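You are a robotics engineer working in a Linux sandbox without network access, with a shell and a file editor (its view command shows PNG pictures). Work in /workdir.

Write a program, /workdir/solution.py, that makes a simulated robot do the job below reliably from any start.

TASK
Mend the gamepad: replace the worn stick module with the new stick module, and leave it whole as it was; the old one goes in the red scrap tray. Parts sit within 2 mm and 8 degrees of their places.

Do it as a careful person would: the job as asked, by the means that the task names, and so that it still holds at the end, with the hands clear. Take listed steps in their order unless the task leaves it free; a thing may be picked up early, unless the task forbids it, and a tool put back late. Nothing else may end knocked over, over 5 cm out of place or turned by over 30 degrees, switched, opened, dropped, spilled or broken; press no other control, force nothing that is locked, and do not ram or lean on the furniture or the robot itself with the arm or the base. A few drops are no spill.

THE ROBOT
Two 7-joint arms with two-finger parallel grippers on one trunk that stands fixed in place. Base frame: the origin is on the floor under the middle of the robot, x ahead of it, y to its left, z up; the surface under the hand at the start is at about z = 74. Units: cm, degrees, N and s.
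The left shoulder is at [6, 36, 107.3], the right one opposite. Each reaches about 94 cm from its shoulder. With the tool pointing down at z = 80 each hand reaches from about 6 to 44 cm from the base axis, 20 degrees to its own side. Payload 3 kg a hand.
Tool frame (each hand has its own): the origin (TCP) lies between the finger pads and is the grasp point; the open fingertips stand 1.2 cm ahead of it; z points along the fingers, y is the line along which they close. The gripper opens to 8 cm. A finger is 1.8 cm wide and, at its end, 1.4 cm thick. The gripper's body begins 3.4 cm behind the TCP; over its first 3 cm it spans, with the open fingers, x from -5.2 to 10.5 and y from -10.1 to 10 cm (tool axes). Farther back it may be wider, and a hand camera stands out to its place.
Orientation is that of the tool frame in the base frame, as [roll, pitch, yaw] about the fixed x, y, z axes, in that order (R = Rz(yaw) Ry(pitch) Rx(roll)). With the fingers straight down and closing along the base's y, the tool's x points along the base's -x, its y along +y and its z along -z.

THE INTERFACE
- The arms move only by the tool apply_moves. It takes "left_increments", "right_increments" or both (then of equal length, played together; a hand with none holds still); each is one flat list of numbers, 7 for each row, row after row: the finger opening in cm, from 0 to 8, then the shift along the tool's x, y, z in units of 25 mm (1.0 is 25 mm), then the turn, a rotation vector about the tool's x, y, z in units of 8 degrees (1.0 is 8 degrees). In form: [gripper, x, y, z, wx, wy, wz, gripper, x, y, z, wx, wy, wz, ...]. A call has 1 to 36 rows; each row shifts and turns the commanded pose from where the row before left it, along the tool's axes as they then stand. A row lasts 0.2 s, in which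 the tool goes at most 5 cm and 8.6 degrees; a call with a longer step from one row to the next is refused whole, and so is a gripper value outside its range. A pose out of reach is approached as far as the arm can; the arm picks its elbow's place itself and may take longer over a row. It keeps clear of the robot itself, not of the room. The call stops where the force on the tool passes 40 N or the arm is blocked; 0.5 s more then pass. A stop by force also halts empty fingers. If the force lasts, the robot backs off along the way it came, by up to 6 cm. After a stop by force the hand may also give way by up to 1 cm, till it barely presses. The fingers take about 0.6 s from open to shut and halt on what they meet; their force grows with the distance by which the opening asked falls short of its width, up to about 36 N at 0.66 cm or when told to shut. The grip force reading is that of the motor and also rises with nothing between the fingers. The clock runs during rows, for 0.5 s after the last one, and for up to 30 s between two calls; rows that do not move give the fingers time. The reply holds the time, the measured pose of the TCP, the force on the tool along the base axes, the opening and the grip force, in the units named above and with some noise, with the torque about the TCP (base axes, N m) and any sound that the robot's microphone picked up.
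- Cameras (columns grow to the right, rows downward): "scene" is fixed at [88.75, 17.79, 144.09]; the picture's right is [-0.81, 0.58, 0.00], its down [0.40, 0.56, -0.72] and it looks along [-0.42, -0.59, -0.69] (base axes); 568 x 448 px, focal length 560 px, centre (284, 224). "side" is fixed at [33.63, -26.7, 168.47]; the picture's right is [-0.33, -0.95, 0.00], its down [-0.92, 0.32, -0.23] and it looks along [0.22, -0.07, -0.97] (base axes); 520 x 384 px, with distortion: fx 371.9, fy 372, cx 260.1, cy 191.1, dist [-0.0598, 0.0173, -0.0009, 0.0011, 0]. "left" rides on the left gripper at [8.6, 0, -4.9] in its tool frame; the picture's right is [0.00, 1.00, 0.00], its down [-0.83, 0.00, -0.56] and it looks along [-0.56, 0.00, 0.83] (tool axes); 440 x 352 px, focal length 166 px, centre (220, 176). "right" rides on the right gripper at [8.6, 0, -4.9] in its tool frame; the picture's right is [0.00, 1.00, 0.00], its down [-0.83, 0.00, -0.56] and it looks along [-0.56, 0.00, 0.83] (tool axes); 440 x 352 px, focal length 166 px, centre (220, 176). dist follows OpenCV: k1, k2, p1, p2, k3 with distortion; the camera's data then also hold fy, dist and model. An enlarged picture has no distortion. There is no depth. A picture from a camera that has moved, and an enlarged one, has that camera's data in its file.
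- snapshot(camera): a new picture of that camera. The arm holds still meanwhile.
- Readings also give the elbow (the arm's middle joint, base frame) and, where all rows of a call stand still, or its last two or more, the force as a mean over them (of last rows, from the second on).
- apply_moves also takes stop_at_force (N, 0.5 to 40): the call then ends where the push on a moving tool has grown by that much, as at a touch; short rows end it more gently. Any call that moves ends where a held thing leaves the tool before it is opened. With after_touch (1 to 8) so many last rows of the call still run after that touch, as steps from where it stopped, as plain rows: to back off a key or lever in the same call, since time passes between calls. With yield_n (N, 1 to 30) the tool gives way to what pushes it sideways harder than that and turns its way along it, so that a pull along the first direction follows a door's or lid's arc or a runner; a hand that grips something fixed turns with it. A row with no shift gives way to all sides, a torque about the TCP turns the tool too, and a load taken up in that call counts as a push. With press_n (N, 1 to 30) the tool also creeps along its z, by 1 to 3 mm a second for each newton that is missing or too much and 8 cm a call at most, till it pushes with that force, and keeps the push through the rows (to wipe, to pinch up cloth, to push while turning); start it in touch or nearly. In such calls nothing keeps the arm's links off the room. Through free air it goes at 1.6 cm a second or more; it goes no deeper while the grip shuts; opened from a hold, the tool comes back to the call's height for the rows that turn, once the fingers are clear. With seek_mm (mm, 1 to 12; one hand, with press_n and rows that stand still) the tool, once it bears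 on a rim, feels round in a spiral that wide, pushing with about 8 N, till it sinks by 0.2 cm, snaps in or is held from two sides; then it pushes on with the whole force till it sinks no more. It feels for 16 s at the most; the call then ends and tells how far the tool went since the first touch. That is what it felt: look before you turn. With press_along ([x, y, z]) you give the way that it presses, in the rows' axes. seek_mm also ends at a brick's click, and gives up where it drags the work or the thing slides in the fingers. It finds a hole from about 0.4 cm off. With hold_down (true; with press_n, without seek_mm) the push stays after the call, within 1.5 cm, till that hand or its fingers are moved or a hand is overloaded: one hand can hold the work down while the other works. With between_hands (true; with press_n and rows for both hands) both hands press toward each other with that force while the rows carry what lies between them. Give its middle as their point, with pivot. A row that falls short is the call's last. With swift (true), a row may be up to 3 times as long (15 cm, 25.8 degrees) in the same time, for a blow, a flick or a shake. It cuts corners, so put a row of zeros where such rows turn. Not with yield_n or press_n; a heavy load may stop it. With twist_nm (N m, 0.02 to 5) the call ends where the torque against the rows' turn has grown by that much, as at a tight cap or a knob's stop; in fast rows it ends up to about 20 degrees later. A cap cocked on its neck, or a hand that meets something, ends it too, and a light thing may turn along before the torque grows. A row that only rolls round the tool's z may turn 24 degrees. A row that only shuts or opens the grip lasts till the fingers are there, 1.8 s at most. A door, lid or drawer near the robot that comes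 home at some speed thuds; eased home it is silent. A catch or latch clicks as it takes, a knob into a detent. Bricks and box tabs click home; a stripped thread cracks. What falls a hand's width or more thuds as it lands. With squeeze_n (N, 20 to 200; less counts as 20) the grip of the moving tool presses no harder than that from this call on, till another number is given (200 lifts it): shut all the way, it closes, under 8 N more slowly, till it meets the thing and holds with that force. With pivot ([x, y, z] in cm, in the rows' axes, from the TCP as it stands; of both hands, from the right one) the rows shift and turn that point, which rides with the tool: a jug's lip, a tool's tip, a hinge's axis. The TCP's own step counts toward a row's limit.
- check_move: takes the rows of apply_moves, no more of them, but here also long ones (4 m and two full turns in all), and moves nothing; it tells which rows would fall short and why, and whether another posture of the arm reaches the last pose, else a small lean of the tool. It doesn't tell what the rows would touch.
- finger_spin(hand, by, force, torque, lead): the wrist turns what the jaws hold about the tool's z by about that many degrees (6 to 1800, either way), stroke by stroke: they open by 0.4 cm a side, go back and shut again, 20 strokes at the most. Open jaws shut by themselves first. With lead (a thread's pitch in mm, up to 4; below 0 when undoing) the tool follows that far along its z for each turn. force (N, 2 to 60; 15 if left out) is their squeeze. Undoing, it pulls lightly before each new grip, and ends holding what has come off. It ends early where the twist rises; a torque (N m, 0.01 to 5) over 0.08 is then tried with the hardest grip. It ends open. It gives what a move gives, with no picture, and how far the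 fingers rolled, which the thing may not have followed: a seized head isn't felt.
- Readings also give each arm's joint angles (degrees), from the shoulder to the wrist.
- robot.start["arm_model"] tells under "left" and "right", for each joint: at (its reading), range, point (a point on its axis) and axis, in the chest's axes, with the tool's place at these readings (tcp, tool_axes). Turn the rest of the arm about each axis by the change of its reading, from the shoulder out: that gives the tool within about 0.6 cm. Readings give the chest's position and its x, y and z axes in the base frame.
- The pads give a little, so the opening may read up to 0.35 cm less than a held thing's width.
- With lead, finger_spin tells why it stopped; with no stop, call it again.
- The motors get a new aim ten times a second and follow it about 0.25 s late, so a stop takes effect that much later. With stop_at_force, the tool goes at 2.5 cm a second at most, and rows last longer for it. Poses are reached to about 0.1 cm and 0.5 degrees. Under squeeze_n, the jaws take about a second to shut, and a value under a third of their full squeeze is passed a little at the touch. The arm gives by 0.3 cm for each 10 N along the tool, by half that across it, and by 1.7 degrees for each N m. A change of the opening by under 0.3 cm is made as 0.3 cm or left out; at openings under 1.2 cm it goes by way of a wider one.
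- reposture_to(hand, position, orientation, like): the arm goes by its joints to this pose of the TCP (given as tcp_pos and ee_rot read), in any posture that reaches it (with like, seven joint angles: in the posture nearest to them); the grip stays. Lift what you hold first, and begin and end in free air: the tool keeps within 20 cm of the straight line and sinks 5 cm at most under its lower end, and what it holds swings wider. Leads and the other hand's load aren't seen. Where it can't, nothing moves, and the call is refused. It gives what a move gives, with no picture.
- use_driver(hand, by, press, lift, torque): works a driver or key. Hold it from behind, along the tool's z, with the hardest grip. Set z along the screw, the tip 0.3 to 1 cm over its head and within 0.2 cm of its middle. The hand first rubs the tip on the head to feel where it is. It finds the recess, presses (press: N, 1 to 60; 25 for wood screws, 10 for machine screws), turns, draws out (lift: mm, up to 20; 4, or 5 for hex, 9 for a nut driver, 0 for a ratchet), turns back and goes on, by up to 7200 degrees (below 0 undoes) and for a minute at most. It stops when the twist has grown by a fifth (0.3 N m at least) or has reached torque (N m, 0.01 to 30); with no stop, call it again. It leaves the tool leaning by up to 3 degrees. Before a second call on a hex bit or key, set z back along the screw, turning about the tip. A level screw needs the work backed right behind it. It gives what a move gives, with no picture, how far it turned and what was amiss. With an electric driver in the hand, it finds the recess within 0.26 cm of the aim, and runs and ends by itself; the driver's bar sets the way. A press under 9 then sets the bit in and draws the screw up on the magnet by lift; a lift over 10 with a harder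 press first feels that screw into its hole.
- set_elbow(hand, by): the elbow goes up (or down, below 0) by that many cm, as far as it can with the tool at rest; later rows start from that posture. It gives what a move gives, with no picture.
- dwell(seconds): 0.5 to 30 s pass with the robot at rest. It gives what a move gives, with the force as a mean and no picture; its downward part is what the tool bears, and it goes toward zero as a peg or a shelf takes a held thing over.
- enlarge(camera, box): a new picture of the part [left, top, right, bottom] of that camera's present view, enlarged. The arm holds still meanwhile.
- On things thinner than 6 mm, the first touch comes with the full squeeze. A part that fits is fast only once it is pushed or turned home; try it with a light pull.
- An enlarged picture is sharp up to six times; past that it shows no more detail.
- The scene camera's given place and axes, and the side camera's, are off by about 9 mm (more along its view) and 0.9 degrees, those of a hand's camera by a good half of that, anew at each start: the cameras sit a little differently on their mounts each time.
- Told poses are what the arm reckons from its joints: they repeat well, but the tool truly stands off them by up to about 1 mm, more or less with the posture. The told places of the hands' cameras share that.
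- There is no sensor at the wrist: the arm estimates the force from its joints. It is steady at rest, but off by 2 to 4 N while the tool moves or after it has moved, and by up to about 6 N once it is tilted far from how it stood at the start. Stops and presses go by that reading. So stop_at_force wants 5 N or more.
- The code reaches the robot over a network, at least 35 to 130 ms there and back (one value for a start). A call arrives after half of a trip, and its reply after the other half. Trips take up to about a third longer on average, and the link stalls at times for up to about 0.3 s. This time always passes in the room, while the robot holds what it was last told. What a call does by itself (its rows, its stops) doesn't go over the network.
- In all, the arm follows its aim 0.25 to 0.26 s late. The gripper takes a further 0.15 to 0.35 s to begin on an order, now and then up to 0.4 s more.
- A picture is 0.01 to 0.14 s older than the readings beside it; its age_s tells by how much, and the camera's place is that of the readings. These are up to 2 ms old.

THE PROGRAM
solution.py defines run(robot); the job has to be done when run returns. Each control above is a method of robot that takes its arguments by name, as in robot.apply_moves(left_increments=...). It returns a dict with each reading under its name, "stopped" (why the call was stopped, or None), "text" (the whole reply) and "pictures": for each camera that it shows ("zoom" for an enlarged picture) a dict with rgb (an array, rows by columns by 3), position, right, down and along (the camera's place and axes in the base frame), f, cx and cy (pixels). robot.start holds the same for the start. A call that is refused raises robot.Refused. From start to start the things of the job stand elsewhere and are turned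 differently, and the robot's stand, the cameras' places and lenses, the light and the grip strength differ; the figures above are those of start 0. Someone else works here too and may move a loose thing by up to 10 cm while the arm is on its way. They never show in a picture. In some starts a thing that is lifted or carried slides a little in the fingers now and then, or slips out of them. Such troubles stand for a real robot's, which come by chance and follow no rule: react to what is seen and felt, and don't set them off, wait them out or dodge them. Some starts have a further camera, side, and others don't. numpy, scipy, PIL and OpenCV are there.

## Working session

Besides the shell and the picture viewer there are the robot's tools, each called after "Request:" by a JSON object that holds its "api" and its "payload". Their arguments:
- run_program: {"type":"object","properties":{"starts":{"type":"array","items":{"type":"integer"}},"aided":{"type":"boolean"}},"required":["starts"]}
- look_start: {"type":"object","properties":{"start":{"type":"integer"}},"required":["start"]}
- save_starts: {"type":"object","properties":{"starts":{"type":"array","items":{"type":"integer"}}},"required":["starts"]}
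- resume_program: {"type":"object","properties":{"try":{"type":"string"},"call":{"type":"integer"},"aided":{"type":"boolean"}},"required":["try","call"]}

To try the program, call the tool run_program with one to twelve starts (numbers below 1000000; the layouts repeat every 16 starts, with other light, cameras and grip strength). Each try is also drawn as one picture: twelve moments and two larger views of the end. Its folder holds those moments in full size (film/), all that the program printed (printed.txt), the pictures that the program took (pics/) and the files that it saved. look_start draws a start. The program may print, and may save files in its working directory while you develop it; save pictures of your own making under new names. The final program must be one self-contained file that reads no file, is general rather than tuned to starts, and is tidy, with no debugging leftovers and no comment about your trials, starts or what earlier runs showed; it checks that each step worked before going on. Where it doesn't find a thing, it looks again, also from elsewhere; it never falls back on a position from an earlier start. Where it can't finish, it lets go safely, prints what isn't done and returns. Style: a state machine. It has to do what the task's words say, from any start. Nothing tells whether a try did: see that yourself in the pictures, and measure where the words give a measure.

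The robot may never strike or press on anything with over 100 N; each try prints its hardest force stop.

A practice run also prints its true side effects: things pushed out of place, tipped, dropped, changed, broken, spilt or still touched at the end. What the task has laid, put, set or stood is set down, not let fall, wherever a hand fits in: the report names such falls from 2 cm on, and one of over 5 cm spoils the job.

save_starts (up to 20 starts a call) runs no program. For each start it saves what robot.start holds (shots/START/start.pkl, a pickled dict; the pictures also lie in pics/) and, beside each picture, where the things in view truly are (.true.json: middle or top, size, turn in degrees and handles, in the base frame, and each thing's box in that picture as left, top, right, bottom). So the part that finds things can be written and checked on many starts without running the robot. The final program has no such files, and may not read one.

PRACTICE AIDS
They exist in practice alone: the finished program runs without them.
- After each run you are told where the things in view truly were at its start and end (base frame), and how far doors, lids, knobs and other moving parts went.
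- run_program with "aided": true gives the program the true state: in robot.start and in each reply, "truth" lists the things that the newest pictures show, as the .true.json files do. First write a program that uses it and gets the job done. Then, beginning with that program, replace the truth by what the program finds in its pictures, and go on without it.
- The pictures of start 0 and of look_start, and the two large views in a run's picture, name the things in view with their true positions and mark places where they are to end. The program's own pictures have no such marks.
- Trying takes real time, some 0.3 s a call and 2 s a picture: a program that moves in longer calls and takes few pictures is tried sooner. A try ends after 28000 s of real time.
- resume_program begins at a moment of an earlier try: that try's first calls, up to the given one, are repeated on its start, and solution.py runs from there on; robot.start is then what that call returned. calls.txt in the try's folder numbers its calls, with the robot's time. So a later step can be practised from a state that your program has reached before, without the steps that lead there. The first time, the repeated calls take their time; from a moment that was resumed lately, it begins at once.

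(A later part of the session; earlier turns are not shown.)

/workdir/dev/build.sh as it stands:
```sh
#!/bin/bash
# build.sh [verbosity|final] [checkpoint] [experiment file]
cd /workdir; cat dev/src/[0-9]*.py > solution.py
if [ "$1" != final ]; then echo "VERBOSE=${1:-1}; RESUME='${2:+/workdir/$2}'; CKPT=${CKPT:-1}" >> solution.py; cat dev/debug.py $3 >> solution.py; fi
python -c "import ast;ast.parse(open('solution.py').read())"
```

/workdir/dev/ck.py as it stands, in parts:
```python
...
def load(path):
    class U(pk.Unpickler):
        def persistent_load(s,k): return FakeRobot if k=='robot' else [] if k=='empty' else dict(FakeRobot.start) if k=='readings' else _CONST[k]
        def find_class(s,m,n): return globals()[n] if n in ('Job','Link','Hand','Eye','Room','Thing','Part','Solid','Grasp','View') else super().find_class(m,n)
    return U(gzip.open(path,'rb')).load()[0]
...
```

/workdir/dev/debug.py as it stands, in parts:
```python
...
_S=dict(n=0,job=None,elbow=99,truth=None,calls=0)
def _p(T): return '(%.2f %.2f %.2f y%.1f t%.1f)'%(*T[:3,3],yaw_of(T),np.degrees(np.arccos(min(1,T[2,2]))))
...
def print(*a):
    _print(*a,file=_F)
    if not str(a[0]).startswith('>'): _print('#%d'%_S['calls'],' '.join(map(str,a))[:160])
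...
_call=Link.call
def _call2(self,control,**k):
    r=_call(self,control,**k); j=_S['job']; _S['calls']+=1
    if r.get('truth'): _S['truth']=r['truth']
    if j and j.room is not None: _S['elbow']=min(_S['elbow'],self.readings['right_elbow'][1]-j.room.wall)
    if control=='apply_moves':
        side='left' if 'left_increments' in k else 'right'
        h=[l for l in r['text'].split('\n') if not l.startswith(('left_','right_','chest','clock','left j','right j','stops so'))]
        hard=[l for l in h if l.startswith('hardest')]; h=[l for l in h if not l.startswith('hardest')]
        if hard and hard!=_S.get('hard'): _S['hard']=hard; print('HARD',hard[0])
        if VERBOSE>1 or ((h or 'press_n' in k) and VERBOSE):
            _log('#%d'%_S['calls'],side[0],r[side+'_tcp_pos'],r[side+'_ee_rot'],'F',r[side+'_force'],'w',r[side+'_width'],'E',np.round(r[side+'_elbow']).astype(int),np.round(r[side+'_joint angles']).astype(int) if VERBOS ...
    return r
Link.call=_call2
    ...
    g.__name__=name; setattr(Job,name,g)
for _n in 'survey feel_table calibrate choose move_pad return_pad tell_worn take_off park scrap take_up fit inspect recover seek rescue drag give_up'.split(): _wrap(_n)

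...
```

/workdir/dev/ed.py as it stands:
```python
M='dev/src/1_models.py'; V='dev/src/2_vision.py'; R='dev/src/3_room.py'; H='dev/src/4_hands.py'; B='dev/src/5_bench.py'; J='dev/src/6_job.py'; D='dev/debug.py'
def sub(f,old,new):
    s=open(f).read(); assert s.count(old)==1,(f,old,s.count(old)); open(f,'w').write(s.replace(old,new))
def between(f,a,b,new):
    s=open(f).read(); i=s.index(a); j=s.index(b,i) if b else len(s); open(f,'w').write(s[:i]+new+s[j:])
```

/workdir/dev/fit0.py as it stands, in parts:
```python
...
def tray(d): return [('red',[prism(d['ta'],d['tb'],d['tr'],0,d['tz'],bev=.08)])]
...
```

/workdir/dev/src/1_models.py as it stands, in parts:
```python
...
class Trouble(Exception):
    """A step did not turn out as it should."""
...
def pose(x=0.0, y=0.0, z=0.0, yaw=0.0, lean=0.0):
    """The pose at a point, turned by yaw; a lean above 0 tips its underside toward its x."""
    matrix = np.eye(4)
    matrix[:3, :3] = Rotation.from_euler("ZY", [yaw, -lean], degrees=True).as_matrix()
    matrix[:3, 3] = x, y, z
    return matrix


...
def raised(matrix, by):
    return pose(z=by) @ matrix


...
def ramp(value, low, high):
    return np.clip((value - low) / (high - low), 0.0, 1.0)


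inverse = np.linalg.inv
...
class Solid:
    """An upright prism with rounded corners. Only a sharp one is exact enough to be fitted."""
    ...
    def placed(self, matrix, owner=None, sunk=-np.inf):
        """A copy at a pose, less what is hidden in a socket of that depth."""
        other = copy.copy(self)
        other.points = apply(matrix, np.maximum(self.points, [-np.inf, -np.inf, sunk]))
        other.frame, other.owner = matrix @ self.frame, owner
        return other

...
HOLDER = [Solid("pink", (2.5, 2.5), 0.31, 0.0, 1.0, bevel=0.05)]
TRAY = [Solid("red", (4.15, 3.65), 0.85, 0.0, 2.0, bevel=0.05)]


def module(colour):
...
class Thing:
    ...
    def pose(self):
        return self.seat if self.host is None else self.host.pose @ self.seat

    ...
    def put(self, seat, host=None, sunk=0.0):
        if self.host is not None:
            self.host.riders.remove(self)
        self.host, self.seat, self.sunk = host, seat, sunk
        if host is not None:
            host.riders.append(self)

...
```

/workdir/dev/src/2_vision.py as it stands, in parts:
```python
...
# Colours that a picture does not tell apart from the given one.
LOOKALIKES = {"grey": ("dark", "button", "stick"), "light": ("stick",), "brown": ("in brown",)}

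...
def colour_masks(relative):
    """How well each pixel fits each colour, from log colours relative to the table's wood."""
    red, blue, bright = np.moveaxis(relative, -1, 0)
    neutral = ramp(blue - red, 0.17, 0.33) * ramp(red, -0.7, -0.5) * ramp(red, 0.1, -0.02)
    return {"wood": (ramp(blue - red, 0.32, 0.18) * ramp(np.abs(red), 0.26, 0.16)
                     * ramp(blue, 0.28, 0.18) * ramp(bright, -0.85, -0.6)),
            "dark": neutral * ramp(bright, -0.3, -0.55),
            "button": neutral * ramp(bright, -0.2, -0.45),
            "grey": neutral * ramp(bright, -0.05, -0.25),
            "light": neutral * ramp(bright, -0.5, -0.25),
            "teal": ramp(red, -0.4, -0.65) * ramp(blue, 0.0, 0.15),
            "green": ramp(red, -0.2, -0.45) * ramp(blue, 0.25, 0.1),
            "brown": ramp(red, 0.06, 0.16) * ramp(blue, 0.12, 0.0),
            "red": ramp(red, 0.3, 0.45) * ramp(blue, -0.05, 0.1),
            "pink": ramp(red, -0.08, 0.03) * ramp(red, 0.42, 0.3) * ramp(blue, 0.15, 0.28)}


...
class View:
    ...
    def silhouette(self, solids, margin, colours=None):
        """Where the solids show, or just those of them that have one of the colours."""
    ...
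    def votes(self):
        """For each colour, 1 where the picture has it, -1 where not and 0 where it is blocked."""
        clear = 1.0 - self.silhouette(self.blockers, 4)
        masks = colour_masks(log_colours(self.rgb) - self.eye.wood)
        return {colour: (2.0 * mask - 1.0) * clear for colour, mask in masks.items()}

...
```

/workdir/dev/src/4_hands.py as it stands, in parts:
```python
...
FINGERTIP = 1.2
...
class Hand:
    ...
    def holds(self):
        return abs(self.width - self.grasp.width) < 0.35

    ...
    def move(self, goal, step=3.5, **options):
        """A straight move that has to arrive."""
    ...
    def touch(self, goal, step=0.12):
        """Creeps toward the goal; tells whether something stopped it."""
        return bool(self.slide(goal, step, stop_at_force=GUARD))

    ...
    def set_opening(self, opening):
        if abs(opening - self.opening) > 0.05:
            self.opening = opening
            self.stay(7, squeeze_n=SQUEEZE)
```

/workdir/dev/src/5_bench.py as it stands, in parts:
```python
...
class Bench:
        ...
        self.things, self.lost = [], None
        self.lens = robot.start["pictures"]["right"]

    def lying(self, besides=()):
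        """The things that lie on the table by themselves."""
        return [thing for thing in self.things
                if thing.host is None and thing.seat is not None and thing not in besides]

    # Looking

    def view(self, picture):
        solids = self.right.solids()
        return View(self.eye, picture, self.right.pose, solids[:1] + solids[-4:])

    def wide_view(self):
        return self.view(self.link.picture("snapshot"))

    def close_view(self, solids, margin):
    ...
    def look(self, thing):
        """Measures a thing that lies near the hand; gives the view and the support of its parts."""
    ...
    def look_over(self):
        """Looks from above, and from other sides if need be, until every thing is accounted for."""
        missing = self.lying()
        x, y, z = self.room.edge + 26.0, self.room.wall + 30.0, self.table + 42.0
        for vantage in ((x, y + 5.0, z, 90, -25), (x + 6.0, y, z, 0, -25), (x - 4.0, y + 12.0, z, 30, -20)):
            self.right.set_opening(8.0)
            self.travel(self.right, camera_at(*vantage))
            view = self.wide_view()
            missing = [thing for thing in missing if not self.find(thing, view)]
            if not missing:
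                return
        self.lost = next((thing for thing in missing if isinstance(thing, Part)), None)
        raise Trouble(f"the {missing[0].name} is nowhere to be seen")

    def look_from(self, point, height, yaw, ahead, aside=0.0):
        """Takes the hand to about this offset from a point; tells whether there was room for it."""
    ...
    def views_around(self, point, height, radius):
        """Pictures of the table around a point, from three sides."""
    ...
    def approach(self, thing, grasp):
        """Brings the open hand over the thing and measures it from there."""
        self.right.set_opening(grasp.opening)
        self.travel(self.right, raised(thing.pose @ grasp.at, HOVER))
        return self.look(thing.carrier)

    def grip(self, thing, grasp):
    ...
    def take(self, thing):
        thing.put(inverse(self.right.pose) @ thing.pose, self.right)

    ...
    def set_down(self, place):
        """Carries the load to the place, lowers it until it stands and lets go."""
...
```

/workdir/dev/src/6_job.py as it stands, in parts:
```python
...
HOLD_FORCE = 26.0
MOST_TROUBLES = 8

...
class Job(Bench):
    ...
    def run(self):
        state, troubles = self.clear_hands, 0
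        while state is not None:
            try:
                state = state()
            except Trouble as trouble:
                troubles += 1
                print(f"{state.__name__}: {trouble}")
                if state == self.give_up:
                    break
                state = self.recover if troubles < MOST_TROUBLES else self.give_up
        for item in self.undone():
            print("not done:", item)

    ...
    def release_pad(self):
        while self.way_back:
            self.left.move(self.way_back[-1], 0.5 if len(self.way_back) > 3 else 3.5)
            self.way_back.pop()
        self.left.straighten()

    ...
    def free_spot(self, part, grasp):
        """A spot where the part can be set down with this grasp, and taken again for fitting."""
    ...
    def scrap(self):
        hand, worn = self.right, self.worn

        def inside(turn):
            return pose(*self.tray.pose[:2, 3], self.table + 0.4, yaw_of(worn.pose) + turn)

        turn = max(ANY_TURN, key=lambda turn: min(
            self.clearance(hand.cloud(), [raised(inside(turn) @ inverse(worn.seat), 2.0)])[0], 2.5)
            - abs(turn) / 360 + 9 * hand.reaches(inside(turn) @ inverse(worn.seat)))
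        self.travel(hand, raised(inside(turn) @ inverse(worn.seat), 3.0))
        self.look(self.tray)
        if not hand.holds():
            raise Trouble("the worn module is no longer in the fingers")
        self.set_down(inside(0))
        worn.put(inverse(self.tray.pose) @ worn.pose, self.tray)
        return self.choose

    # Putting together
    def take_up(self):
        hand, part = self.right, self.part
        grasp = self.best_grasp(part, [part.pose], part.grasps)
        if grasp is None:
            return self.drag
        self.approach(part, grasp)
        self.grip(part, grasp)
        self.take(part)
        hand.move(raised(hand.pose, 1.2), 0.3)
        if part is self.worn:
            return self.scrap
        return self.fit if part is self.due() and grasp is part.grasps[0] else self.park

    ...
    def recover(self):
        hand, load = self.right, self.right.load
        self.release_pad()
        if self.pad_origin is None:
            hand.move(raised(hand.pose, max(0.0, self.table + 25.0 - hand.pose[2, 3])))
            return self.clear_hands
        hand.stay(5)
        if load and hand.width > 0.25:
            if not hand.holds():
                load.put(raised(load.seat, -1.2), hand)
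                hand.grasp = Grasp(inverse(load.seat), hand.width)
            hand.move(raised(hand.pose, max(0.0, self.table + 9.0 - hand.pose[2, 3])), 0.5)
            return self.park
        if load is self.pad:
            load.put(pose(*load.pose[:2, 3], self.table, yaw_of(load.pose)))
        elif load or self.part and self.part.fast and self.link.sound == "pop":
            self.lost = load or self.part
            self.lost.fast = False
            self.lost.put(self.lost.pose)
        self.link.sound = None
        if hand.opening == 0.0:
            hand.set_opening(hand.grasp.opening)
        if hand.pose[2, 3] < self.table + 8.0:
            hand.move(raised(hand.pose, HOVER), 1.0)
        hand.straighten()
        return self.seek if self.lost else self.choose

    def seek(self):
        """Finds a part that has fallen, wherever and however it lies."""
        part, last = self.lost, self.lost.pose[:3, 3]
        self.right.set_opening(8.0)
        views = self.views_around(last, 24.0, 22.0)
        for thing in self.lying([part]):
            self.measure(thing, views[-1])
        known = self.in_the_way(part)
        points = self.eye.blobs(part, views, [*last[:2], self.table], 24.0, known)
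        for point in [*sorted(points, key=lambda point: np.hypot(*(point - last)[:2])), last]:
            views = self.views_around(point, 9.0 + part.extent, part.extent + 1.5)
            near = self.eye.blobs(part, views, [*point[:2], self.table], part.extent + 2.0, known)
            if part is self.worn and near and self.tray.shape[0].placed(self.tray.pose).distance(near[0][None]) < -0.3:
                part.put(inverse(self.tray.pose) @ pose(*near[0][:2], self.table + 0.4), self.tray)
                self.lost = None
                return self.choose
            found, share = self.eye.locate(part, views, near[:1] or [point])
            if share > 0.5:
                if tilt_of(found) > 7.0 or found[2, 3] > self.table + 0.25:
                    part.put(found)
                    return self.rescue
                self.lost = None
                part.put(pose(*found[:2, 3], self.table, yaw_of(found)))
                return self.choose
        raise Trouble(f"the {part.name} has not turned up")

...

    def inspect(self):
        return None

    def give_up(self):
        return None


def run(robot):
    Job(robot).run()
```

```bash
cd /workdir && python - <<'EOF'
exec(open('dev/ed.py').read())
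sub(V,'''            "brown": ramp(red, 0.06, 0.16) * ramp(blue, 0.12, 0.0),''','''            "brown": ramp(red, 0.06, 0.16) * ramp(red, 0.7, 0.55) * ramp(blue, 0.12, 0.0),''')
sub(V,'''"brown": ("in brown",)}''','''"brown": ("red",)}''')
sub(B,'''    # Looking
''','''    def lose(self, part):
        """Notes that a part is not where it should be."""
        self.lost, part.fast = part, False
        part.put(part.pose)

    # Looking
''')
sub(B,'''        self.lost = next((thing for thing in missing if isinstance(thing, Part)), None)
        raise Trouble(f"the {missing[0].name} is nowhere to be seen")
''','''        if isinstance(missing[-1], Part):
            self.lose(missing[-1])
        raise Trouble(f"the {missing[-1].name} is nowhere to be seen")
''')
sub(J,'''                if state == self.give_up:
                    break
                state = self.recover if troubles < MOST_TROUBLES else self.give_up
''','''                if state == self.withdraw:
                    break
                state = self.recover if troubles < MOST_TROUBLES else self.withdraw
''')
sub(J,'''        worn.put(inverse(self.tray.pose) @ worn.pose, self.tray)
        return self.choose
''','''        self.check_tray()
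        return self.choose

    def tray_is_filled(self):
        """Looks into the tray, and takes the worn module to be there if its brown shows."""
        self.right.set_opening(8.0)
        any(self.look_from(self.tray.pose[:3, 3], 11.0, yaw, -2.0) for yaw in (20.0, 70.0, -30.0))
        view, _ = self.look(self.tray)
        inside = view.silhouette([TRAY_MOUTH.placed(self.tray.pose)], 0) > 0
        filled = np.count_nonzero(view.votes()["brown"][inside] > 0.0) > 0.015 * inside.sum()
        if filled:
            self.worn.put(pose(z=0.4), self.tray)
        return filled

    def check_tray(self):
        if not self.tray_is_filled():
            self.lose(self.worn)
            raise Trouble("the worn module does not show in the tray")
''')
sub(M,'''TRAY = [Solid("red", (4.15, 3.65), 0.85, 0.0, 2.0, bevel=0.05)]
''','''TRAY = [Solid("red", (4.15, 3.65), 0.85, 0.0, 2.0, bevel=0.05)]
TRAY_MOUTH = Solid("red", (3.6, 3.1), 0.4, 2.0, 2.0)
''')
sub(J,'''        self.approach(part, grasp)
        self.grip(part, grasp)
        self.take(part)
''','''        _, support = self.approach(part, grasp)
        if support.get(part, 1.0) < 0.35:
            self.lose(part)
            raise Trouble(f"the {part.name} is not where it was")
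        self.grip(part, grasp)
        self.take(part)
''')
sub(J,'''            self.lost = load or self.part
            self.lost.fast = False
            self.lost.put(self.lost.pose)
''','''            self.lose(load or self.part)
''')
sub(J,'''        self.right.set_opening(8.0)
        views = self.views_around(last, 24.0, 22.0)
''','''        if part is self.worn and self.tray_is_filled():
            self.lost = None
            return self.choose
        self.right.set_opening(8.0)
        views = self.views_around(last, 24.0, 22.0)
''')
between(J,'''            if part is self.worn and near and''','''            found, share = self.eye.locate''','')
between(J,'''    def inspect(self):''','''def run(robot):''','''    def inspect(self):
        """Has a last look into the tray and at the pad."""
        self.check_tray()
        any(self.look_from(self.pad.pose[:3, 3], 13.0, yaw, -2.0) for yaw in (70.0, 20.0, 120.0))
        _, support = self.look(self.pad)
        for part in self.covers:
            part.fast = support.get(part, 0.0) > 0.4
        return self.withdraw

    def withdraw(self):
        """Puts down what may still be held, and takes both hands away."""
        hand = self.right
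        with contextlib.suppress(Trouble):
            self.release_pad()
            if hand.load and hand.holds():
                self.set_down(self.free_spot(hand.load, hand.grasp))
        if hand.load:
            hand.touch(raised(hand.pose, self.table + FINGERTIP - hand.pose[2, 3]), 0.3)
        if hand.opening == 0.0:
            hand.set_opening(hand.grasp.opening)
        hand.move(raised(hand.pose, max(0.0, self.table + 25.0 - hand.pose[2, 3])), 2.0)
        return None


''')
sub(J,'MOST_TROUBLES = 8','MOST_TROUBLES = 10')
sub(D,"rescue drag give_up'","rescue drag withdraw'")
sub(D,'''def _call2(self,control,**k):
    r=_call(self,control,**k); j=_S['job']; _S['calls']+=1
''','''def _call2(self,control,**k):
    j=_S['job']
    if FAULT and j and control=='apply_moves' and 'right_increments' in k and j.right.load and j.right.load is not j.pad and j.right.opening==0 and 'press_n' not in k and 'stop_at_force' not in k and _S.get('faults',0)<2 and j.lost is None:
        rng=_S.setdefault('rng',np.random.default_rng(int(abs(j.pad_origin[0,3])*1000)%9973+int(FAULT*1000)))
        rows=np.array(k['right_increments']).reshape(-1,7)
        if np.abs(rows[:,1:]).sum()>0.3 and rng.random()<FAULT:
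            i=rng.integers(0,len(rows)); rows=np.vstack([rows,np.zeros((4,7))])[:i+4][:36]; i=min(i,32); rows[i:,0]=min(8,j.right.width+1.2)
            _S['faults']=_S.get('faults',0)+1; print('FAULT',j.right.load.name,_p(j.right.load.pose),'pad',_p(j.pad.pose))
            self.robot.apply_moves(right_increments=rows.ravel().tolist()); _S['calls']+=1
            k['right_increments']=[0.0]*7*6
    r=_call(self,control,**k); _S['calls']+=1
''')
EOF
sed -i 's/CKPT=${CKPT:-1}"/CKPT=${CKPT:-1}; FAULT=${FAULT:-0}"/' dev/build.sh; sed -i 's/CKPT=0\\n/CKPT=0; FAULT=0\\n/' dev/ck.py; grep -n FAULT dev/build.sh dev/ck.py | cut -c1-150; FAULT=0.04 dev/build.sh 1
```

```text
dev/build.sh:4:if [ "$1" != final ]; then echo "VERBOSE=${1:-1}; RESUME='${2:+/workdir/$2}'; CKPT=${CKPT:-1}; FAULT=${FAULT:-0}" >> solution.py; cat d
dev/ck.py:5:exec(src+"VERBOSE=0; RESUME=''; CKPT=0; FAULT=0\n"+open('/workdir/dev/debug.py').read().replace("_sys.modules[Job.__module__]=m","_sys.mod
```

Request:
{"api": "run_program", "payload": {"starts": [48,49,50,51,52,53], "aided": true}}

```text
start 48: the program ran to its end; ended at 1009 s after 678 calls; force stops 0; side effects: none; picture: runs/046_start48/film.png
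truly, at the start (base frame, cm): gamepad shell middle [48.5, -26.6, 75.9], turned -104.0 degrees; stick module middle [60.9, -18.2, 76.0], turned -112.0 degrees; faceplate middle [50.5, -27.1, 76.8], turned -104.0 degrees; thumb cap middle [50.0, -25.0, 78.1], turned -104.0 degrees; thumb cap middle [49.1, -28.7, 78.1], turned -104.0 degrees; direction disc middle [52.2, -22.6, 77.7], turned -104.0 degrees; red scrap tray top [65.8, -31.8, 74.4], turned 56.0 degrees; blue plug middle [52.4, -2.4, 74.6], turned -90.0 degrees; blue plug middle [52.4, 2.4, 74.6], turned -90.0 degrees; blue lead middle [41.2, 0.0, 74.3]; orange plug middle [52.4, 8.6, 74.5], turned -90.0 degrees; orange lead middle [41.2, 11.0, 74.3]; orange plug middle [52.4, 13.4, 74.5], turned -90.0 degrees; red scrap tray middle [65.8, -31.8, 75.0], turned -124.0 degrees; pink parts holder middle [60.9, -18.2, 74.5], turned -112.0 degrees; green plug middle [52.7, 19.6, 74.6], turned -90.0 degrees
truly, at the end (base frame, cm): gamepad shell middle [48.6, -27.8, 75.9], turned -104.0 degrees; stick module middle [50.1, -26.2, 76.8], turned -104.0 degrees; faceplate middle [50.5, -28.2, 76.8], turned -104.0 degrees; thumb cap middle [50.1, -26.2, 78.1], turned -104.0 degrees; thumb cap middle [49.2, -29.9, 78.1], turned -104.0 degrees; direction disc middle [52.2, -23.7, 77.7], turned 94.0 degrees; worn stick module middle [65.8, -31.7, 75.8], turned 166.0 degrees; red scrap tray top [65.8, -31.8, 74.4], turned 56.0 degrees; red scrap tray middle [65.8, -31.8, 75.0], turned -124.0 degrees; pink parts holder middle [60.9, -18.2, 74.5], turned -112.0 degrees; lens brush middle [42.0, 44.0, 78.4], turned -90.0 degrees; green lead middle [41.2, 22.0, 74.3]; blue plug middle [52.4, -2.4, 74.6], turned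 -90.0 degrees; gamepad leaflet middle [84.6, -31.9, 87.3], turned -94.0 degrees; small spray bottle middle [49.0, 44.5, 79.3], turned -90.0 degrees; blue lead middle [41.2, 0.0, 74.3]
#344 FAULT faceplate (50.32 -28.31 78.61 y-103.4 t0.3) pad (50.35 -28.28 73.98 y-103.1 t0.0)
#352 fit: the faceplate did not find its seat
#352 LOST faceplate (50.42 -28.04 76.99 y-104.1 t0.6) pad (50.35 -28.28 73.98 y-103.1 t0.0)
#479 take_up: the direction disc has been moved
#525 FAULT direction disc (49.84 -15.27 73.98 y-148.3 t0.0) pad (50.48 -28.21 73.98 y-103.5 t0.0)
#527 take_up: the direction disc has slipped
#527 LOST direction disc (49.84 -15.25 75.19 y-148.3 t0.0) pad (50.48 -28.21 73.98 y-103.5 t0.0)
solution.py:1657: RuntimeWarning: Mean of empty slice.
  sh,cl=v.edges(sp,N,C,max(2.5,0.09*sc.mean()))
  ret = ret.dtype.type(ret / rcount)
end; elbow gap 18; cpu 53

start 49: the program ran to its end; ended at 926 s after 591 calls; force stops 0; side effects: none; picture: runs/046_start49/film.png
truly, at the start (base frame, cm): gamepad shell middle [57.9, -29.5, 75.9], turned -93.0 degrees; stick module middle [74.2, -14.3, 76.0], turned -85.0 degrees; faceplate middle [59.9, -29.6, 76.8], turned -93.0 degrees; thumb cap middle [59.1, -27.7, 78.1], turned -93.0 degrees; thumb cap middle [58.9, -31.5, 78.1], turned -93.0 degrees; direction disc middle [60.8, -24.9, 77.7], turned -93.0 degrees; red scrap tray top [55.0, -9.5, 74.4], turned 90.0 degrees; blue plug middle [57.4, 2.6, 74.6], turned -90.0 degrees; red scrap tray middle [55.0, -9.5, 75.0], turned -90.0 degrees; blue plug middle [57.4, 7.4, 74.6], turned -90.0 degrees; pink parts holder middle [74.2, -14.3, 74.5], turned -85.0 degrees; orange plug middle [57.4, 13.6, 74.5], turned -90.0 degrees; blue lead middle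 [46.2, 5.0, 74.3]; orange plug middle [57.4, 18.4, 74.5], turned -90.0 degrees; wiring chart middle [89.4, 21.5, 92.8], turned -90.0 degrees; orange lead middle [46.2, 16.0, 74.3]
truly, at the end (base frame, cm): gamepad shell middle [57.6, -28.9, 75.9], turned -93.0 degrees; stick module middle [58.8, -27.0, 76.8], turned -94.0 degrees; faceplate middle [59.6, -29.0, 76.8], turned -94.0 degrees; thumb cap middle [58.8, -27.0, 78.1], turned -94.0 degrees; thumb cap middle [58.6, -30.8, 78.1], turned -94.0 degrees; direction disc middle [60.5, -24.2, 77.7], turned -110.0 degrees; worn stick module middle [55.0, -9.4, 75.8], turned -124.0 degrees; red scrap tray top [55.0, -9.5, 74.4], turned 90.0 degrees; red scrap tray middle [55.0, -9.5, 75.0], turned -90.0 degrees; pink parts holder middle [74.2, -14.2, 74.5], turned -86.0 degrees; gamepad leaflet middle [90.7, -28.9, 87.3], turned -98.0 degrees; green lead middle [46.2, 27.0, 74.3]; lens brush middle [47.0, 49.0, 78.4], turned -90.0 degrees; orange lead middle [46.2, 16.0, 74.3]; blue plug middle [57.4, 2.6, 74.6], turned -90.0 degrees; small spray bottle middle [54.0, 49.5, 79.3], turned -90.0 degrees
#266 FAULT new module (74.35 -14.17 75.82 y-85.2 t0.4) pad (59.98 -29.62 74.05 y-93.8 t0.0)
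#268 park: the new module has slipped
#268 LOST new module (68.31 -18.70 75.79 y-93.7 t0.3) pad (59.98 -29.62 74.05 y-93.8 t0.0)
#361 FAULT faceplate (59.51 -29.42 78.68 y-92.9 t0.5) pad (59.50 -29.37 74.05 y-93.1 t0.0)
#367 fit: the faceplate did not find its seat
#367 LOST faceplate (59.76 -29.16 77.05 y-93.2 t0.4) pad (59.50 -29.37 74.05 y-93.1 t0.0)
end; elbow gap 16; cpu 45

start 50: the program ran to its end; ended at 1060 s after 683 calls; force stops 0; side effects: none; picture: runs/046_start50/film.png
truly, at the start (base frame, cm): gamepad shell middle [60.4, -31.9, 75.9], turned -108.0 degrees; stick module middle [64.2, -17.3, 76.0], turned -109.0 degrees; faceplate middle [62.3, -32.5, 76.8], turned -108.0 degrees; thumb cap middle [62.1, -30.4, 78.1], turned -108.0 degrees; thumb cap middle [60.8, -34.0, 78.1], turned -108.0 degrees; direction disc middle [64.4, -28.1, 77.7], turned -108.0 degrees; red scrap tray top [52.0, -13.0, 74.4], turned 16.0 degrees; blue plug middle [52.4, 2.6, 74.6], turned -90.0 degrees; blue plug middle [52.4, 7.4, 74.6], turned -90.0 degrees; red scrap tray middle [52.0, -13.0, 75.0], turned -164.0 degrees; wiring chart middle [84.4, 21.5, 92.8], turned -90.0 degrees; pink parts holder middle [64.2, -17.3, 74.5], turned -109.0 degrees; orange plug middle [52.4, 13.6, 74.5], turned -90.0 degrees; orange plug middle [52.4, 18.4, 74.5], turned -90.0 degrees; blue lead middle [41.2, 5.0, 74.3]; green plug middle [52.7, 24.6, 74.6], turned -90.0 degrees
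truly, at the end (base frame, cm): gamepad shell middle [59.9, -31.8, 75.9], turned -108.0 degrees; stick module middle [61.5, -30.3, 76.9], turned -109.0 degrees; stick module middle [60.3, -33.9, 76.8], turned -108.0 degrees; faceplate middle [61.8, -32.4, 76.8], turned -109.0 degrees; thumb cap middle [70.9, -22.8, 74.9], turned -153.0 degrees; thumb cap middle [69.9, -35.6, 74.9], turned -154.0 degrees; direction disc middle [63.9, -28.0, 77.8], turned -109.0 degrees; worn stick module middle [52.1, -12.9, 75.8], turned -109.0 degrees; red scrap tray top [52.0, -13.0, 74.4], turned 16.0 degrees; gamepad leaflet middle [86.9, -27.4, 87.3], turned -94.0 degrees; pink parts holder middle [64.2, -17.3, 74.5], turned -109.0 degrees; green lead middle [41.2, 27.0, 74.3]; orange lead middle [41.2, 16.0, 74.3]; green plug middle [52.7, 29.4, 74.6], turned -90.0 degrees; green plug middle [52.7, 24.6, 74.6], turned -90.0 degrees; orange plug middle [52.4, 18.4, 74.5], turned -90.0 degrees
#308 FAULT faceplate (61.71 -32.47 78.66 y-107.9 t0.2) pad (61.70 -32.44 74.04 y-107.8 t0.0)
#313 fit: the faceplate did not find its seat
#313 LOST faceplate (61.80 -32.82 77.13 y-108.8 t0.3) pad (61.70 -32.44 74.04 y-107.8 t0.0)
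solution.py:1657: RuntimeWarning: Mean of empty slice.
  sh,cl=v.edges(sp,N,C,max(2.5,0.09*sc.mean()))
  ret = ret.dtype.type(ret / rcount)
#450 FAULT direction disc (63.92 -28.08 78.76 y-108.5 t0.5) pad (61.73 -32.57 74.04 y-108.7 t0.0)
#452 fit: the direction disc has slipped
#452 LOST direction disc (63.85 -28.29 78.21 y-108.9 t0.0) pad (61.73 -32.57 74.04 y-108.7 t0.0)
#477 drag: the hand has no room at the direction disc
#506 seek: the place cannot be seen from two sides
#535 seek: the place cannot be seen from two sides
#564 seek: the place cannot be seen from two sides
#593 seek: the place cannot be seen from two sides
#624 seek: the place cannot be seen from two sides
#653 seek: the place cannot be seen from two sides
#682 seek: the place cannot be seen from two sides
#683 not done: the right cap is not on the pad
#683 not done: the left cap is not on the pad
#683 not done: the direction disc is not on the pad
end; elbow gap 13; cpu 55

start 51: the program ran to its end; ended at 1356 s after 859 calls; force stops 0; side effects: none; picture: runs/046_start51/film.png
truly, at the start (base frame, cm): gamepad shell middle [67.4, -40.4, 75.9], turned -100.0 degrees; stick module middle [71.1, -18.0, 76.0], turned -96.0 degrees; faceplate middle [69.4, -40.7, 76.8], turned -100.0 degrees; thumb cap middle [68.8, -38.7, 78.1], turned -100.0 degrees; thumb cap middle [68.2, -42.4, 78.1], turned -100.0 degrees; direction disc middle [70.8, -36.1, 77.7], turned -100.0 degrees; red scrap tray top [59.5, -19.1, 74.4], turned -149.0 degrees; blue plug middle [62.4, -2.4, 74.6], turned -90.0 degrees; blue plug middle [62.4, 2.4, 74.6], turned -90.0 degrees; orange plug middle [62.4, 8.6, 74.5], turned -90.0 degrees; orange plug middle [62.4, 13.4, 74.5], turned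 -90.0 degrees; blue lead middle [51.2, 0.0, 74.3]; pink parts holder middle [71.1, -18.0, 74.5], turned -96.0 degrees; orange lead middle [51.2, 11.0, 74.3]; red scrap tray middle [59.5, -19.1, 75.0], turned 31.0 degrees; green plug middle [62.7, 19.6, 74.6], turned -90.0 degrees
truly, at the end (base frame, cm): gamepad shell middle [66.7, -40.7, 75.9], turned -103.0 degrees; stick module middle [68.2, -39.1, 76.8], turned -103.0 degrees; faceplate middle [68.6, -41.2, 76.8], turned -102.0 degrees; thumb cap middle [68.2, -39.1, 78.1], turned -102.0 degrees; thumb cap middle [67.3, -42.8, 78.1], turned -102.0 degrees; direction disc middle [70.3, -36.6, 77.7], turned -122.0 degrees; worn stick module middle [59.5, -19.0, 75.8], turned -102.0 degrees; red scrap tray top [59.5, -19.1, 74.4], turned -149.0 degrees; gamepad leaflet middle [87.5, -35.8, 87.3], turned -91.0 degrees; pink parts holder middle [71.1, -18.0, 74.5], turned -96.0 degrees; red scrap tray middle [59.5, -19.1, 75.0], turned 31.0 degrees; lens brush middle [52.0, 44.0, 78.4], turned -90.0 degrees; green lead middle [51.2, 22.0, 74.3]; small spray bottle middle [59.0, 44.5, 79.3], turned -90.0 degrees; orange lead middle [51.2, 11.0, 74.3]
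#358 FAULT faceplate (67.51 -37.79 75.30 y-100.6 t0.0) pad (57.12 -36.25 74.08 y-101.7 t0.0)
#360 fit: the faceplate has slipped
#360 LOST faceplate (67.57 -37.76 79.09 y-100.6 t0.0) pad (57.12 -36.25 74.08 y-101.7 t0.0)
#408 fit: the right hand was stopped in row 2 (right hand): the held thing left the tool; the commanded pose is now the measured one
#408 LOST faceplate (67.63 -37.84 79.19 y-101.2 t0.1) pad (57.11 -36.29 74.08 y-101.5 t0.0)
#462 FAULT faceplate (57.14 -36.27 78.63 y-101.4 t0.4) pad (57.10 -36.28 74.08 y-101.8 t0.0)
#468 fit: the faceplate did not find its seat
#468 LOST faceplate (57.13 -35.90 77.05 y-102.8 t0.2) pad (57.10 -36.28 74.08 y-101.8 t0.0)
solution.py:1657: RuntimeWarning: Mean of empty slice.
  sh,cl=v.edges(sp,N,C,max(2.5,0.09*sc.mean()))
  ret = ret.dtype.type(ret / rcount)
#570 fit: the faceplate did not find its seat
#748 return_pad: the right hand was stopped in row 5 (right hand): the held thing left the tool; the commanded pose is now the measured one
#748 LOST gamepad (64.00 -39.10 75.53 y-102.7 t0.5) pad (64.00 -39.10 75.53 y-102.7 t0.5)
#779 return_pad: the right hand was stopped in row 1 (right hand): the held thing left the tool; the commanded pose is now the measured one
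#779 LOST gamepad (68.78 -41.18 75.63 y-102.8 t0.4) pad (68.78 -41.18 75.63 y-102.8 t0.4)
#808 return_pad: the right hand was stopped in row 1 (right hand): the held thing left the tool; the commanded pose is now the measured one
#808 LOST gamepad (68.86 -41.14 75.54 y-102.9 t0.2) pad (68.86 -41.14 75.54 y-102.9 t0.2)
end; elbow gap 18; cpu 71

start 52: the program ran to its end; ended at 999 s after 602 calls; force stops 0; side effects: none; picture: runs/046_start52/film.png
truly, at the start (base frame, cm): gamepad shell middle [49.1, -36.5, 75.9], turned -90.0 degrees; stick module middle [55.1, -14.4, 76.0], turned -103.0 degrees; faceplate middle [51.1, -36.5, 76.8], turned -90.0 degrees; thumb cap middle [50.2, -34.6, 78.1], turned -90.0 degrees; thumb cap middle [50.2, -38.4, 78.1], turned -90.0 degrees; direction disc middle [51.7, -31.7, 77.7], turned -90.0 degrees; red scrap tray top [45.0, -9.5, 74.4], turned 90.0 degrees; red scrap tray middle [45.0, -9.5, 75.0], turned -90.0 degrees; pink parts holder middle [55.1, -14.4, 74.5], turned -103.0 degrees; blue plug middle [47.4, 2.6, 74.6], turned -90.0 degrees; blue plug middle [47.4, 7.4, 74.6], turned -90.0 degrees; blue lead middle [36.2, 5.0, 74.3]; orange plug middle [47.4, 13.6, 74.5], turned -90.0 degrees; orange plug middle [47.4, 18.4, 74.5], turned -90.0 degrees; orange lead middle [36.2, 16.0, 74.3]; gamepad leaflet middle [82.1, -28.2, 87.3], turned -97.0 degrees
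truly, at the end (base frame, cm): gamepad shell middle [48.9, -36.5, 75.9], turned -90.0 degrees; stick module middle [55.1, -14.4, 76.0], turned -103.0 degrees; stick module middle [50.0, -38.4, 76.8], turned -90.0 degrees; faceplate middle [61.4, -26.0, 74.6], turned -90.0 degrees; thumb cap middle [50.1, -24.1, 74.9], turned -90.0 degrees; thumb cap middle [39.6, -38.4, 74.9], turned -90.0 degrees; direction disc middle [49.0, -18.2, 74.4], turned -50.0 degrees; worn stick module middle [48.9, -26.6, 75.0], turned 124.0 degrees; red scrap tray top [45.0, -9.5, 74.4], turned 90.0 degrees; pink parts holder middle [55.1, -14.4, 74.5], turned -103.0 degrees; red scrap tray middle [45.0, -9.5, 75.0], turned -90.0 degrees; green lead middle [36.2, 27.0, 74.3]; gamepad leaflet middle [82.1, -28.2, 87.3], turned -97.0 degrees; orange lead middle [36.2, 16.0, 74.3]; green plug middle [47.7, 24.6, 74.6], turned -90.0 degrees; blue plug middle [47.4, 2.6, 74.6], turned -90.0 degrees
#235 FAULT worn module (50.06 -34.57 77.41 y-90.4 t0.1) pad (50.97 -36.48 74.04 y-90.4 t0.0)
#237 scrap: the worn module has slipped
#237 LOST worn module (47.76 -23.09 77.40 y-90.5 t0.1) pad (50.97 -36.48 74.04 y-90.4 t0.0)
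#280 rescue: the right hand was stopped in row 5 (right hand): the force on the tool changed by as much as was asked; the commanded pose now lies on the row's line, 
#318 rescue: the right hand was stopped in row 5 (right hand): the force on the tool changed by as much as was asked; the commanded pose now lies on the row's line, 
#359 rescue: the right hand was stopped in row 6 (right hand): the force on the tool changed by as much as was asked; the commanded pose now lies on the row's line, 
#399 rescue: the right hand was stopped in row 6 (right hand): the force on the tool changed by as much as was asked; the commanded pose now lies on the row's line, 
#439 rescue: the right hand was stopped in row 5 (right hand): the force on the tool changed by as much as was asked; the commanded pose now lies on the row's line, 
#480 rescue: the right hand was stopped in row 6 (right hand): the force on the tool changed by as much as was asked; the commanded pose now lies on the row's line, 
#520 rescue: the right hand was stopped in row 5 (right hand): the force on the tool changed by as much as was asked; the commanded pose now lies on the row's line, 
#561 rescue: the right hand was stopped in row 5 (right hand): the force on the tool changed by as much as was asked; the commanded pose now lies on the row's line, 
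#601 rescue: the right hand was stopped in row 5 (right hand): the force on the tool changed by as much as was asked; the commanded pose now lies on the row's line, 
#602 not done: the worn module is not in the tray
#602 not done: the new module is not on the pad
#602 not done: the right cap is not on the pad
#602 not done: the left cap is not on the pad
#602 not done: the direction disc is not on the pad
#602 not done: the faceplate is not on the pad
end; elbow gap 14; cpu 55

start 53: the program ran to its end; ended at 767 s after 473 calls; force stops 0; side effects: none; picture: runs/046_start53/film.png
truly, at the start (base frame, cm): gamepad shell middle [68.8, -41.4, 75.9], turned -117.0 degrees; stick module middle [77.6, -25.8, 76.0], turned -71.0 degrees; faceplate middle [70.5, -42.3, 76.8], turned -117.0 degrees; thumb cap middle [70.6, -40.2, 78.1], turned -117.0 degrees; thumb cap middle [68.9, -43.6, 78.1], turned -117.0 degrees; direction disc middle [73.3, -38.3, 77.7], turned -117.0 degrees; red scrap tray top [56.0, -24.2, 74.4], turned 54.0 degrees; blue plug middle [62.4, -2.4, 74.6], turned -90.0 degrees; blue plug middle [62.4, 2.4, 74.6], turned -90.0 degrees; blue lead middle [51.2, 0.0, 74.3]; orange plug middle [62.4, 8.6, 74.5], turned -90.0 degrees; orange plug middle [62.4, 13.4, 74.5], turned -90.0 degrees; orange lead middle [51.2, 11.0, 74.3]; red scrap tray middle [56.0, -24.2, 75.0], turned -126.0 degrees; green plug middle [62.7, 19.6, 74.6], turned -90.0 degrees; green lead middle [51.2, 22.0, 74.3]
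truly, at the end (base frame, cm): gamepad shell middle [57.0, -44.7, 75.9], turned -87.0 degrees; stick module middle [58.0, -42.7, 76.8], turned -87.0 degrees; stick module middle [58.1, -46.5, 76.8], turned -87.0 degrees; faceplate middle [59.0, -44.6, 76.8], turned -88.0 degrees; thumb cap middle [63.7, -28.3, 74.9], turned -92.0 degrees; thumb cap middle [45.6, -27.6, 74.9], turned -92.0 degrees; direction disc middle [59.3, -39.8, 77.7], turned -108.0 degrees; worn stick module middle [55.8, -24.2, 75.8], turned -92.0 degrees; red scrap tray top [56.0, -24.2, 74.4], turned 54.0 degrees; red scrap tray middle [56.0, -24.2, 75.0], turned -126.0 degrees; pink parts holder middle [77.6, -25.8, 74.5], turned -71.0 degrees; gamepad leaflet middle [95.2, -33.9, 87.3], turned -98.0 degrees; green lead middle [51.2, 22.0, 74.3]; orange lead middle [51.2, 11.0, 74.3]; blue plug middle [62.4, -2.4, 74.6], turned -90.0 degrees
#380 FAULT direction disc (51.98 -36.02 78.18 y-92.0 t0.4) pad (51.18 -40.80 74.03 y-92.5 t0.0)
#386 fit: the direction disc did not find its seat
#386 LOST direction disc (52.34 -35.85 78.01 y-90.9 t0.3) pad (51.18 -40.80 74.03 y-92.5 t0.0)
#427 rescue: the right hand was stopped in row 9 (right hand): the force on the tool changed by as much as was asked; the commanded pose now lies on the row's line, 
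#433 park: the right hand was stopped in row 14 (right hand): the force on the tool changed by as much as was asked; the commanded pose now lies on the row's line, a
#439 park: the right hand was stopped in row 13 (right hand): the force on the tool changed by as much as was asked; the commanded pose now lies on the row's line, a
#444 park: the right hand was stopped in row 14 (right hand): the force on the tool changed by as much as was asked; the commanded pose now lies on the row's line, a
#449 park: the right hand was stopped in row 14 (right hand): the force on the tool changed by as much as was asked; the commanded pose now lies on the row's line, a
#454 park: the right hand was stopped in row 13 (right hand): the force on the tool changed by as much as was asked; the commanded pose now lies on the row's line, a
#459 park: the right hand was stopped in row 13 (right hand): the force on the tool changed by as much as was asked; the commanded pose now lies on the row's line, a
#464 park: the right hand was stopped in row 13 (right hand): the force on the tool changed by as much as was asked; the commanded pose now lies on the row's line, a
#469 park: the right hand was stopped in row 13 (right hand): the force on the tool changed by as much as was asked; the commanded pose now lies on the row's line, a
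#473 withdraw: the direction disc has slipped
#473 not done: the right cap is not on the pad
#473 not done: the left cap is not on the pad
#473 not done: the direction disc is not on the pad
end; elbow gap 17; cpu 37
```

```bash
cd /workdir && for s in 50 52 53; do echo == $s; awk '/FAULT/{n++} n>=('$s'==50?2:1)' runs/046_start$s/log.txt | head -22 | cut -c1-250; done
```

```text
== 50
FAULT direction disc (63.92 -28.08 78.76 y-108.5 t0.5) pad (61.73 -32.57 74.04 y-108.7 t0.0)
fit: the direction disc has slipped
LOST direction disc (63.85 -28.29 78.21 y-108.9 t0.0) pad (61.73 -32.57 74.04 y-108.7 t0.0)
> recover direction disc #452 t713 elb 14
> seek direction disc #455 t718 elb 14
   f51 fit gamepad (61.69 -32.53 74.04 y-108.6 t0.0) d [-0.03 -0.05  0.  ] [0.  0.  0.1] gamep 0.89 facep 0.88 all 0.88 T[0.1 0.1 1. ] y-108.0 t0 
   f52 fit holder (64.02 -17.15 74.04 y-114.6 t0.0) d [-0.17 -0.22  0.  ] [ 0.   0.  -5.1] holde 0.26 all 0.23 T[ 0.2 -0.1 -0.4] y-109.0 t0 
   f53 fit scrap tray (51.85 -13.02 74.04 y-163.9 t0.0) d [ 0.22 -0.2   0.  ] [ 0.   0.  -0.1] scrap 0.51 all 0.51 T[0.2 0.  0.1] y-164.0 t0 
   f54 fit right cap (69.84 -35.76 74.04 y-153.9 t0.0) d [ 0.05 -0.    0.  ] [0. 0. 0.] right 0.88 all 0.38 T[0.1 0.2 0. ] y-154.0 t0 
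   f55 fit left cap (70.87 -22.93 74.04 y-153.9 t0.0) d [ 0.02 -0.05  0.  ] [0. 0. 0.] left  1.00 all 0.38 T[0.  0.1 0. ] y-153.0 t0 
   blobs [ 79.85 -39.06  77.39] [ 79.76 -34.41  78.51] [ 84.28 -35.2   76.38] [ 78.35 -45.55  77.89]
   blobs [ 80.55 -34.44  78.22]
   f56 LOCATE direction disc [[ 80.55 -34.44  78.22]] (79.73 -34.28 78.75 y51.1 t74.5) 0.63 T[-15.6   6.6  -1.1] y-109.0 t0 cpu 1
> rescue direction disc #477 t749 elb 14
> drag direction disc #477 t749 elb 14
drag: the hand has no room at the direction disc
> recover direction disc #477 t749 elb 14
> seek direction disc #478 t753 elb 14
   f57 fit gamepad (61.70 -32.52 74.04 y-108.6 t0.0) d [-0.02  0.01  0.  ] [ 0.  0. -0.] gamep 0.96 facep 0.92 all 0.93 T[0.1 0.1 1. ] y-108.0 t0 
   f58 fit holder (63.46 -16.81 74.04 y-110.3 t0.0) d [-0.31 -0.87  0.  ] [ 0.   0.  -0.8] holde 0.76 all 0.33 T[ 0.7 -0.5 -0.4] y-109.0 t0 
   f59 fit scrap tray (52.12 -13.15 74.04 y-163.8 t0.0) d [0. 0. 0.] [0. 0. 0.] all 0.00 T- 
   f60 fit right cap (69.85 -35.75 74.04 y-153.9 t0.0) d [ 0.04 -0.    0.  ] [0. 0. 0.] right 1.00 all 0.38 T[0.  0.2 0. ] y-154.0 t0 
== 52
FAULT worn module (50.06 -34.57 77.41 y-90.4 t0.1) pad (50.97 -36.48 74.04 y-90.4 t0.0)
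scrap: the worn module has slipped
LOST worn module (47.76 -23.09 77.40 y-90.5 t0.1) pad (50.97 -36.48 74.04 y-90.4 t0.0)
> recover worn module #237 t395 elb 16
> seek worn module #241 t402 elb 16
   f25 fit scrap tray (45.02 -9.60 74.04 y-90.1 t0.0) d [-0.06  0.02  0.  ] [ 0.   0.  -0.1] scrap 0.87 all 0.87 T[-0.   0.1  0.1] y-90.0 t0 
   f26 fit gamepad (50.89 -36.45 74.04 y-90.6 t0.0) d [-0.03 -0.08  0.  ] [ 0.   0.  -0.2] old m 0.29 gamep 0.88 all 0.80 T[ 0.1 -0.1  1. ] y-91.0 t0 
   f27 fit holder (55.02 -14.31 74.04 y-103.2 t0.0) d [-0.02  0.01  0.  ] [ 0.   0.  -1.2] holde 0.49 new m 0.33 all 0.45 T[ 0.1 -0.1 -0.4] y-103.0 t0 
   f28 fit scrap tray (44.93 -9.50 74.04 y-90.0 t0.0) d [-0.1  -0.09  0.  ] [0.  0.  0.1] scrap 0.48 all 0.48 T[0.1 0.  0.1] y-90.0 t0 
   f29 fit right cap (39.58 -38.29 74.04 y-90.1 t0.0) d [-0.16  0.04  0.  ] [0. 0. 0.] right 0.56 all 0.23 T[ 0.  -0.1  0. ] y-90.0 t0 
   f30 fit left cap (50.02 -24.11 74.04 y-90.3 t0.0) d [-0.07 -0.04  0.  ] [0. 0. 0.] left  0.73 all 0.28 T[0.1 0.  0. ] y-90.0 t0 
   f31 fit direction disc (44.13 -22.58 74.04 y-44.5 t0.0) d [-0.08 -0.03  0.  ] [0. 0. 0.] all 0.15 T[ 0.1 -0.  -0.1] y-45.0 t0 
   f32 fit faceplate (61.33 -25.98 74.04 y-90.2 t0.0) d [-0.11  0.01  0.  ] [0. 0. 0.] facep 0.99 all 0.99 T[ 0.1 -0.  -0.1] y-90.0 t0 
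   blobs [ 49.34 -27.26  75.51]
   blobs [ 49.33 -27.32  75.35]
   f33 LOCATE worn module [[ 49.33 -27.32  75.35]] (49.76 -27.69 75.02 y-49.6 t89.7) 0.86 T[ 0.  0. -0.] y124.0 t90 cpu 2
> rescue worn module #270 t445 elb 14
   #280 r [49.06, -26.85, 77.24] [179.3, -20.6, 130.5] F [-0.1, 0.7, 2.8] w 3.58 E [ 26 -33 133]  {} stopped in row 5 (right hand): TOUCH
rescue: the right hand was stopped in row 5 (right hand): the force on the tool changed by as much as was asked; the commanded pose now lies on the row's line, as far along as the tool got
> recover worn module #280 t466 elb 14
> seek worn module #282 t469 elb 14
   f34 fit scrap tray (45.03 -9.62 74.04 y-90.1 t0.0) d [0.02 0.01 0.  ] [0. 0. 0.] scrap 0.86 all 0.86 T[-0.   0.1  0.1] y-90.0 t0 
== 53
FAULT direction disc (51.98 -36.02 78.18 y-92.0 t0.4) pad (51.18 -40.80 74.03 y-92.5 t0.0)
   #385 r [51.99, -35.98, 79.45] [-179.6, -0.3, -92.3] F [0.2, -1.6, 1.6] w 0.0 E [ 24 -37 134]  {} stopped in row 3 (right hand): TOUCH
   #386 r [52.36, -35.82, 79.33] [179.9, -0.3, -90.7] F [-1.6, 2.6, 9.5] w 0.0 E [ 24 -37 134]  {'press_n': 8.0, 'seek_mm': 3.0} the right tool went since the first touch: [0.36, 0.15, -0.09] | heard: snap
fit: the direction disc did not find its seat
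LOST direction disc (52.34 -35.85 78.01 y-90.9 t0.3) pad (51.18 -40.80 74.03 y-92.5 t0.0)
> recover direction disc #386 t618 elb 17
> seek direction disc #389 t623 elb 17
   f44 fit gamepad (51.12 -40.14 74.03 y-89.4 t0.0) d [-0.66 -0.09  0.  ] [0.  0.  3.1] gamep 1.00 facep 0.89 all 0.91 T[-0. -0.  1.] y-89.0 t0 
   f45 fit holder (77.49 -25.43 74.03 y-71.2 t0.0) d [-0.38  0.01  0.  ] [0. 0. 0.] holde 0.82 all 0.35 T[ 0.1 -0.4 -0.4] y-71.0 t0 
   f46 fit scrap tray (55.85 -24.25 74.03 y-126.6 t0.0) d [ 0.13 -0.19  0.  ] [0.  0.  0.1] scrap 0.51 all 0.51 T[0.1 0.  0.1] y-126.0 t0 
   f47 fit right cap (45.56 -27.64 74.03 y-91.8 t0.0) d [ 0.03 -0.01  0.  ] [0. 0. 0.] right 1.00 all 0.33 T[0. 0. 0.] y-92.0 t0 
   f48 fit left cap (63.72 -28.33 74.03 y-92.0 t0.0) d [0.   0.01 0.  ] [0. 0. 0.] left  1.00 all 0.42 T[-0.  0.  0.] y-92.0 t0 
   blobs [ 51.9  -58.5   75.53] [ 51.86 -35.57  77.53] [ 53.18 -34.67  74.71] [ 31.09 -36.9   79.37]
   blobs [ 51.86 -35.46  77.4 ] [ 53.15 -34.87  75.48] [ 53.4  -37.3   74.68]
   f49 LOCATE direction disc [[ 51.86 -35.46  77.4 ]] (51.67 -35.34 77.23 y0.3 t1.2) 0.98 T[0. 0. 0.] y-110.0 t0 cpu 2
> rescue direction disc #413 t659 elb 17
   #427 r [59.29, -39.76, 78.57] [-179.7, -0.1, -149.5] F [0.4, 0.6, 2.4] w 2.28 E [ 28 -39 131]  {} stopped in row 9 (right hand): TOUCH
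rescue: the right hand was stopped in row 9 (right hand): the force on the tool changed by as much as was asked; the commanded pose now lies on the row's line, as far along as the tool got
> recover direction disc #427 t686 elb 17
> park direction disc #429 t690 elb 17
   f50 HAND direction disc (59.47 -39.65 81.69 y1.0 t1.9) d [0.16 0.11 0.  ] [ 0.9 -1.5 -0. ] direc 0.47 all 0.47 T[-0.2 -0.1  0.1] y-109.0 t7 
   f51 HAND direction disc (59.27 -39.77 81.77 y1.2 t6.9) d [-0.05 -0.    0.08] [ 3.6 -5.8  0. ] direc 0.84 all 0.84 T[ 0.1 -0.  -0. ] y-109.0 t7 
```

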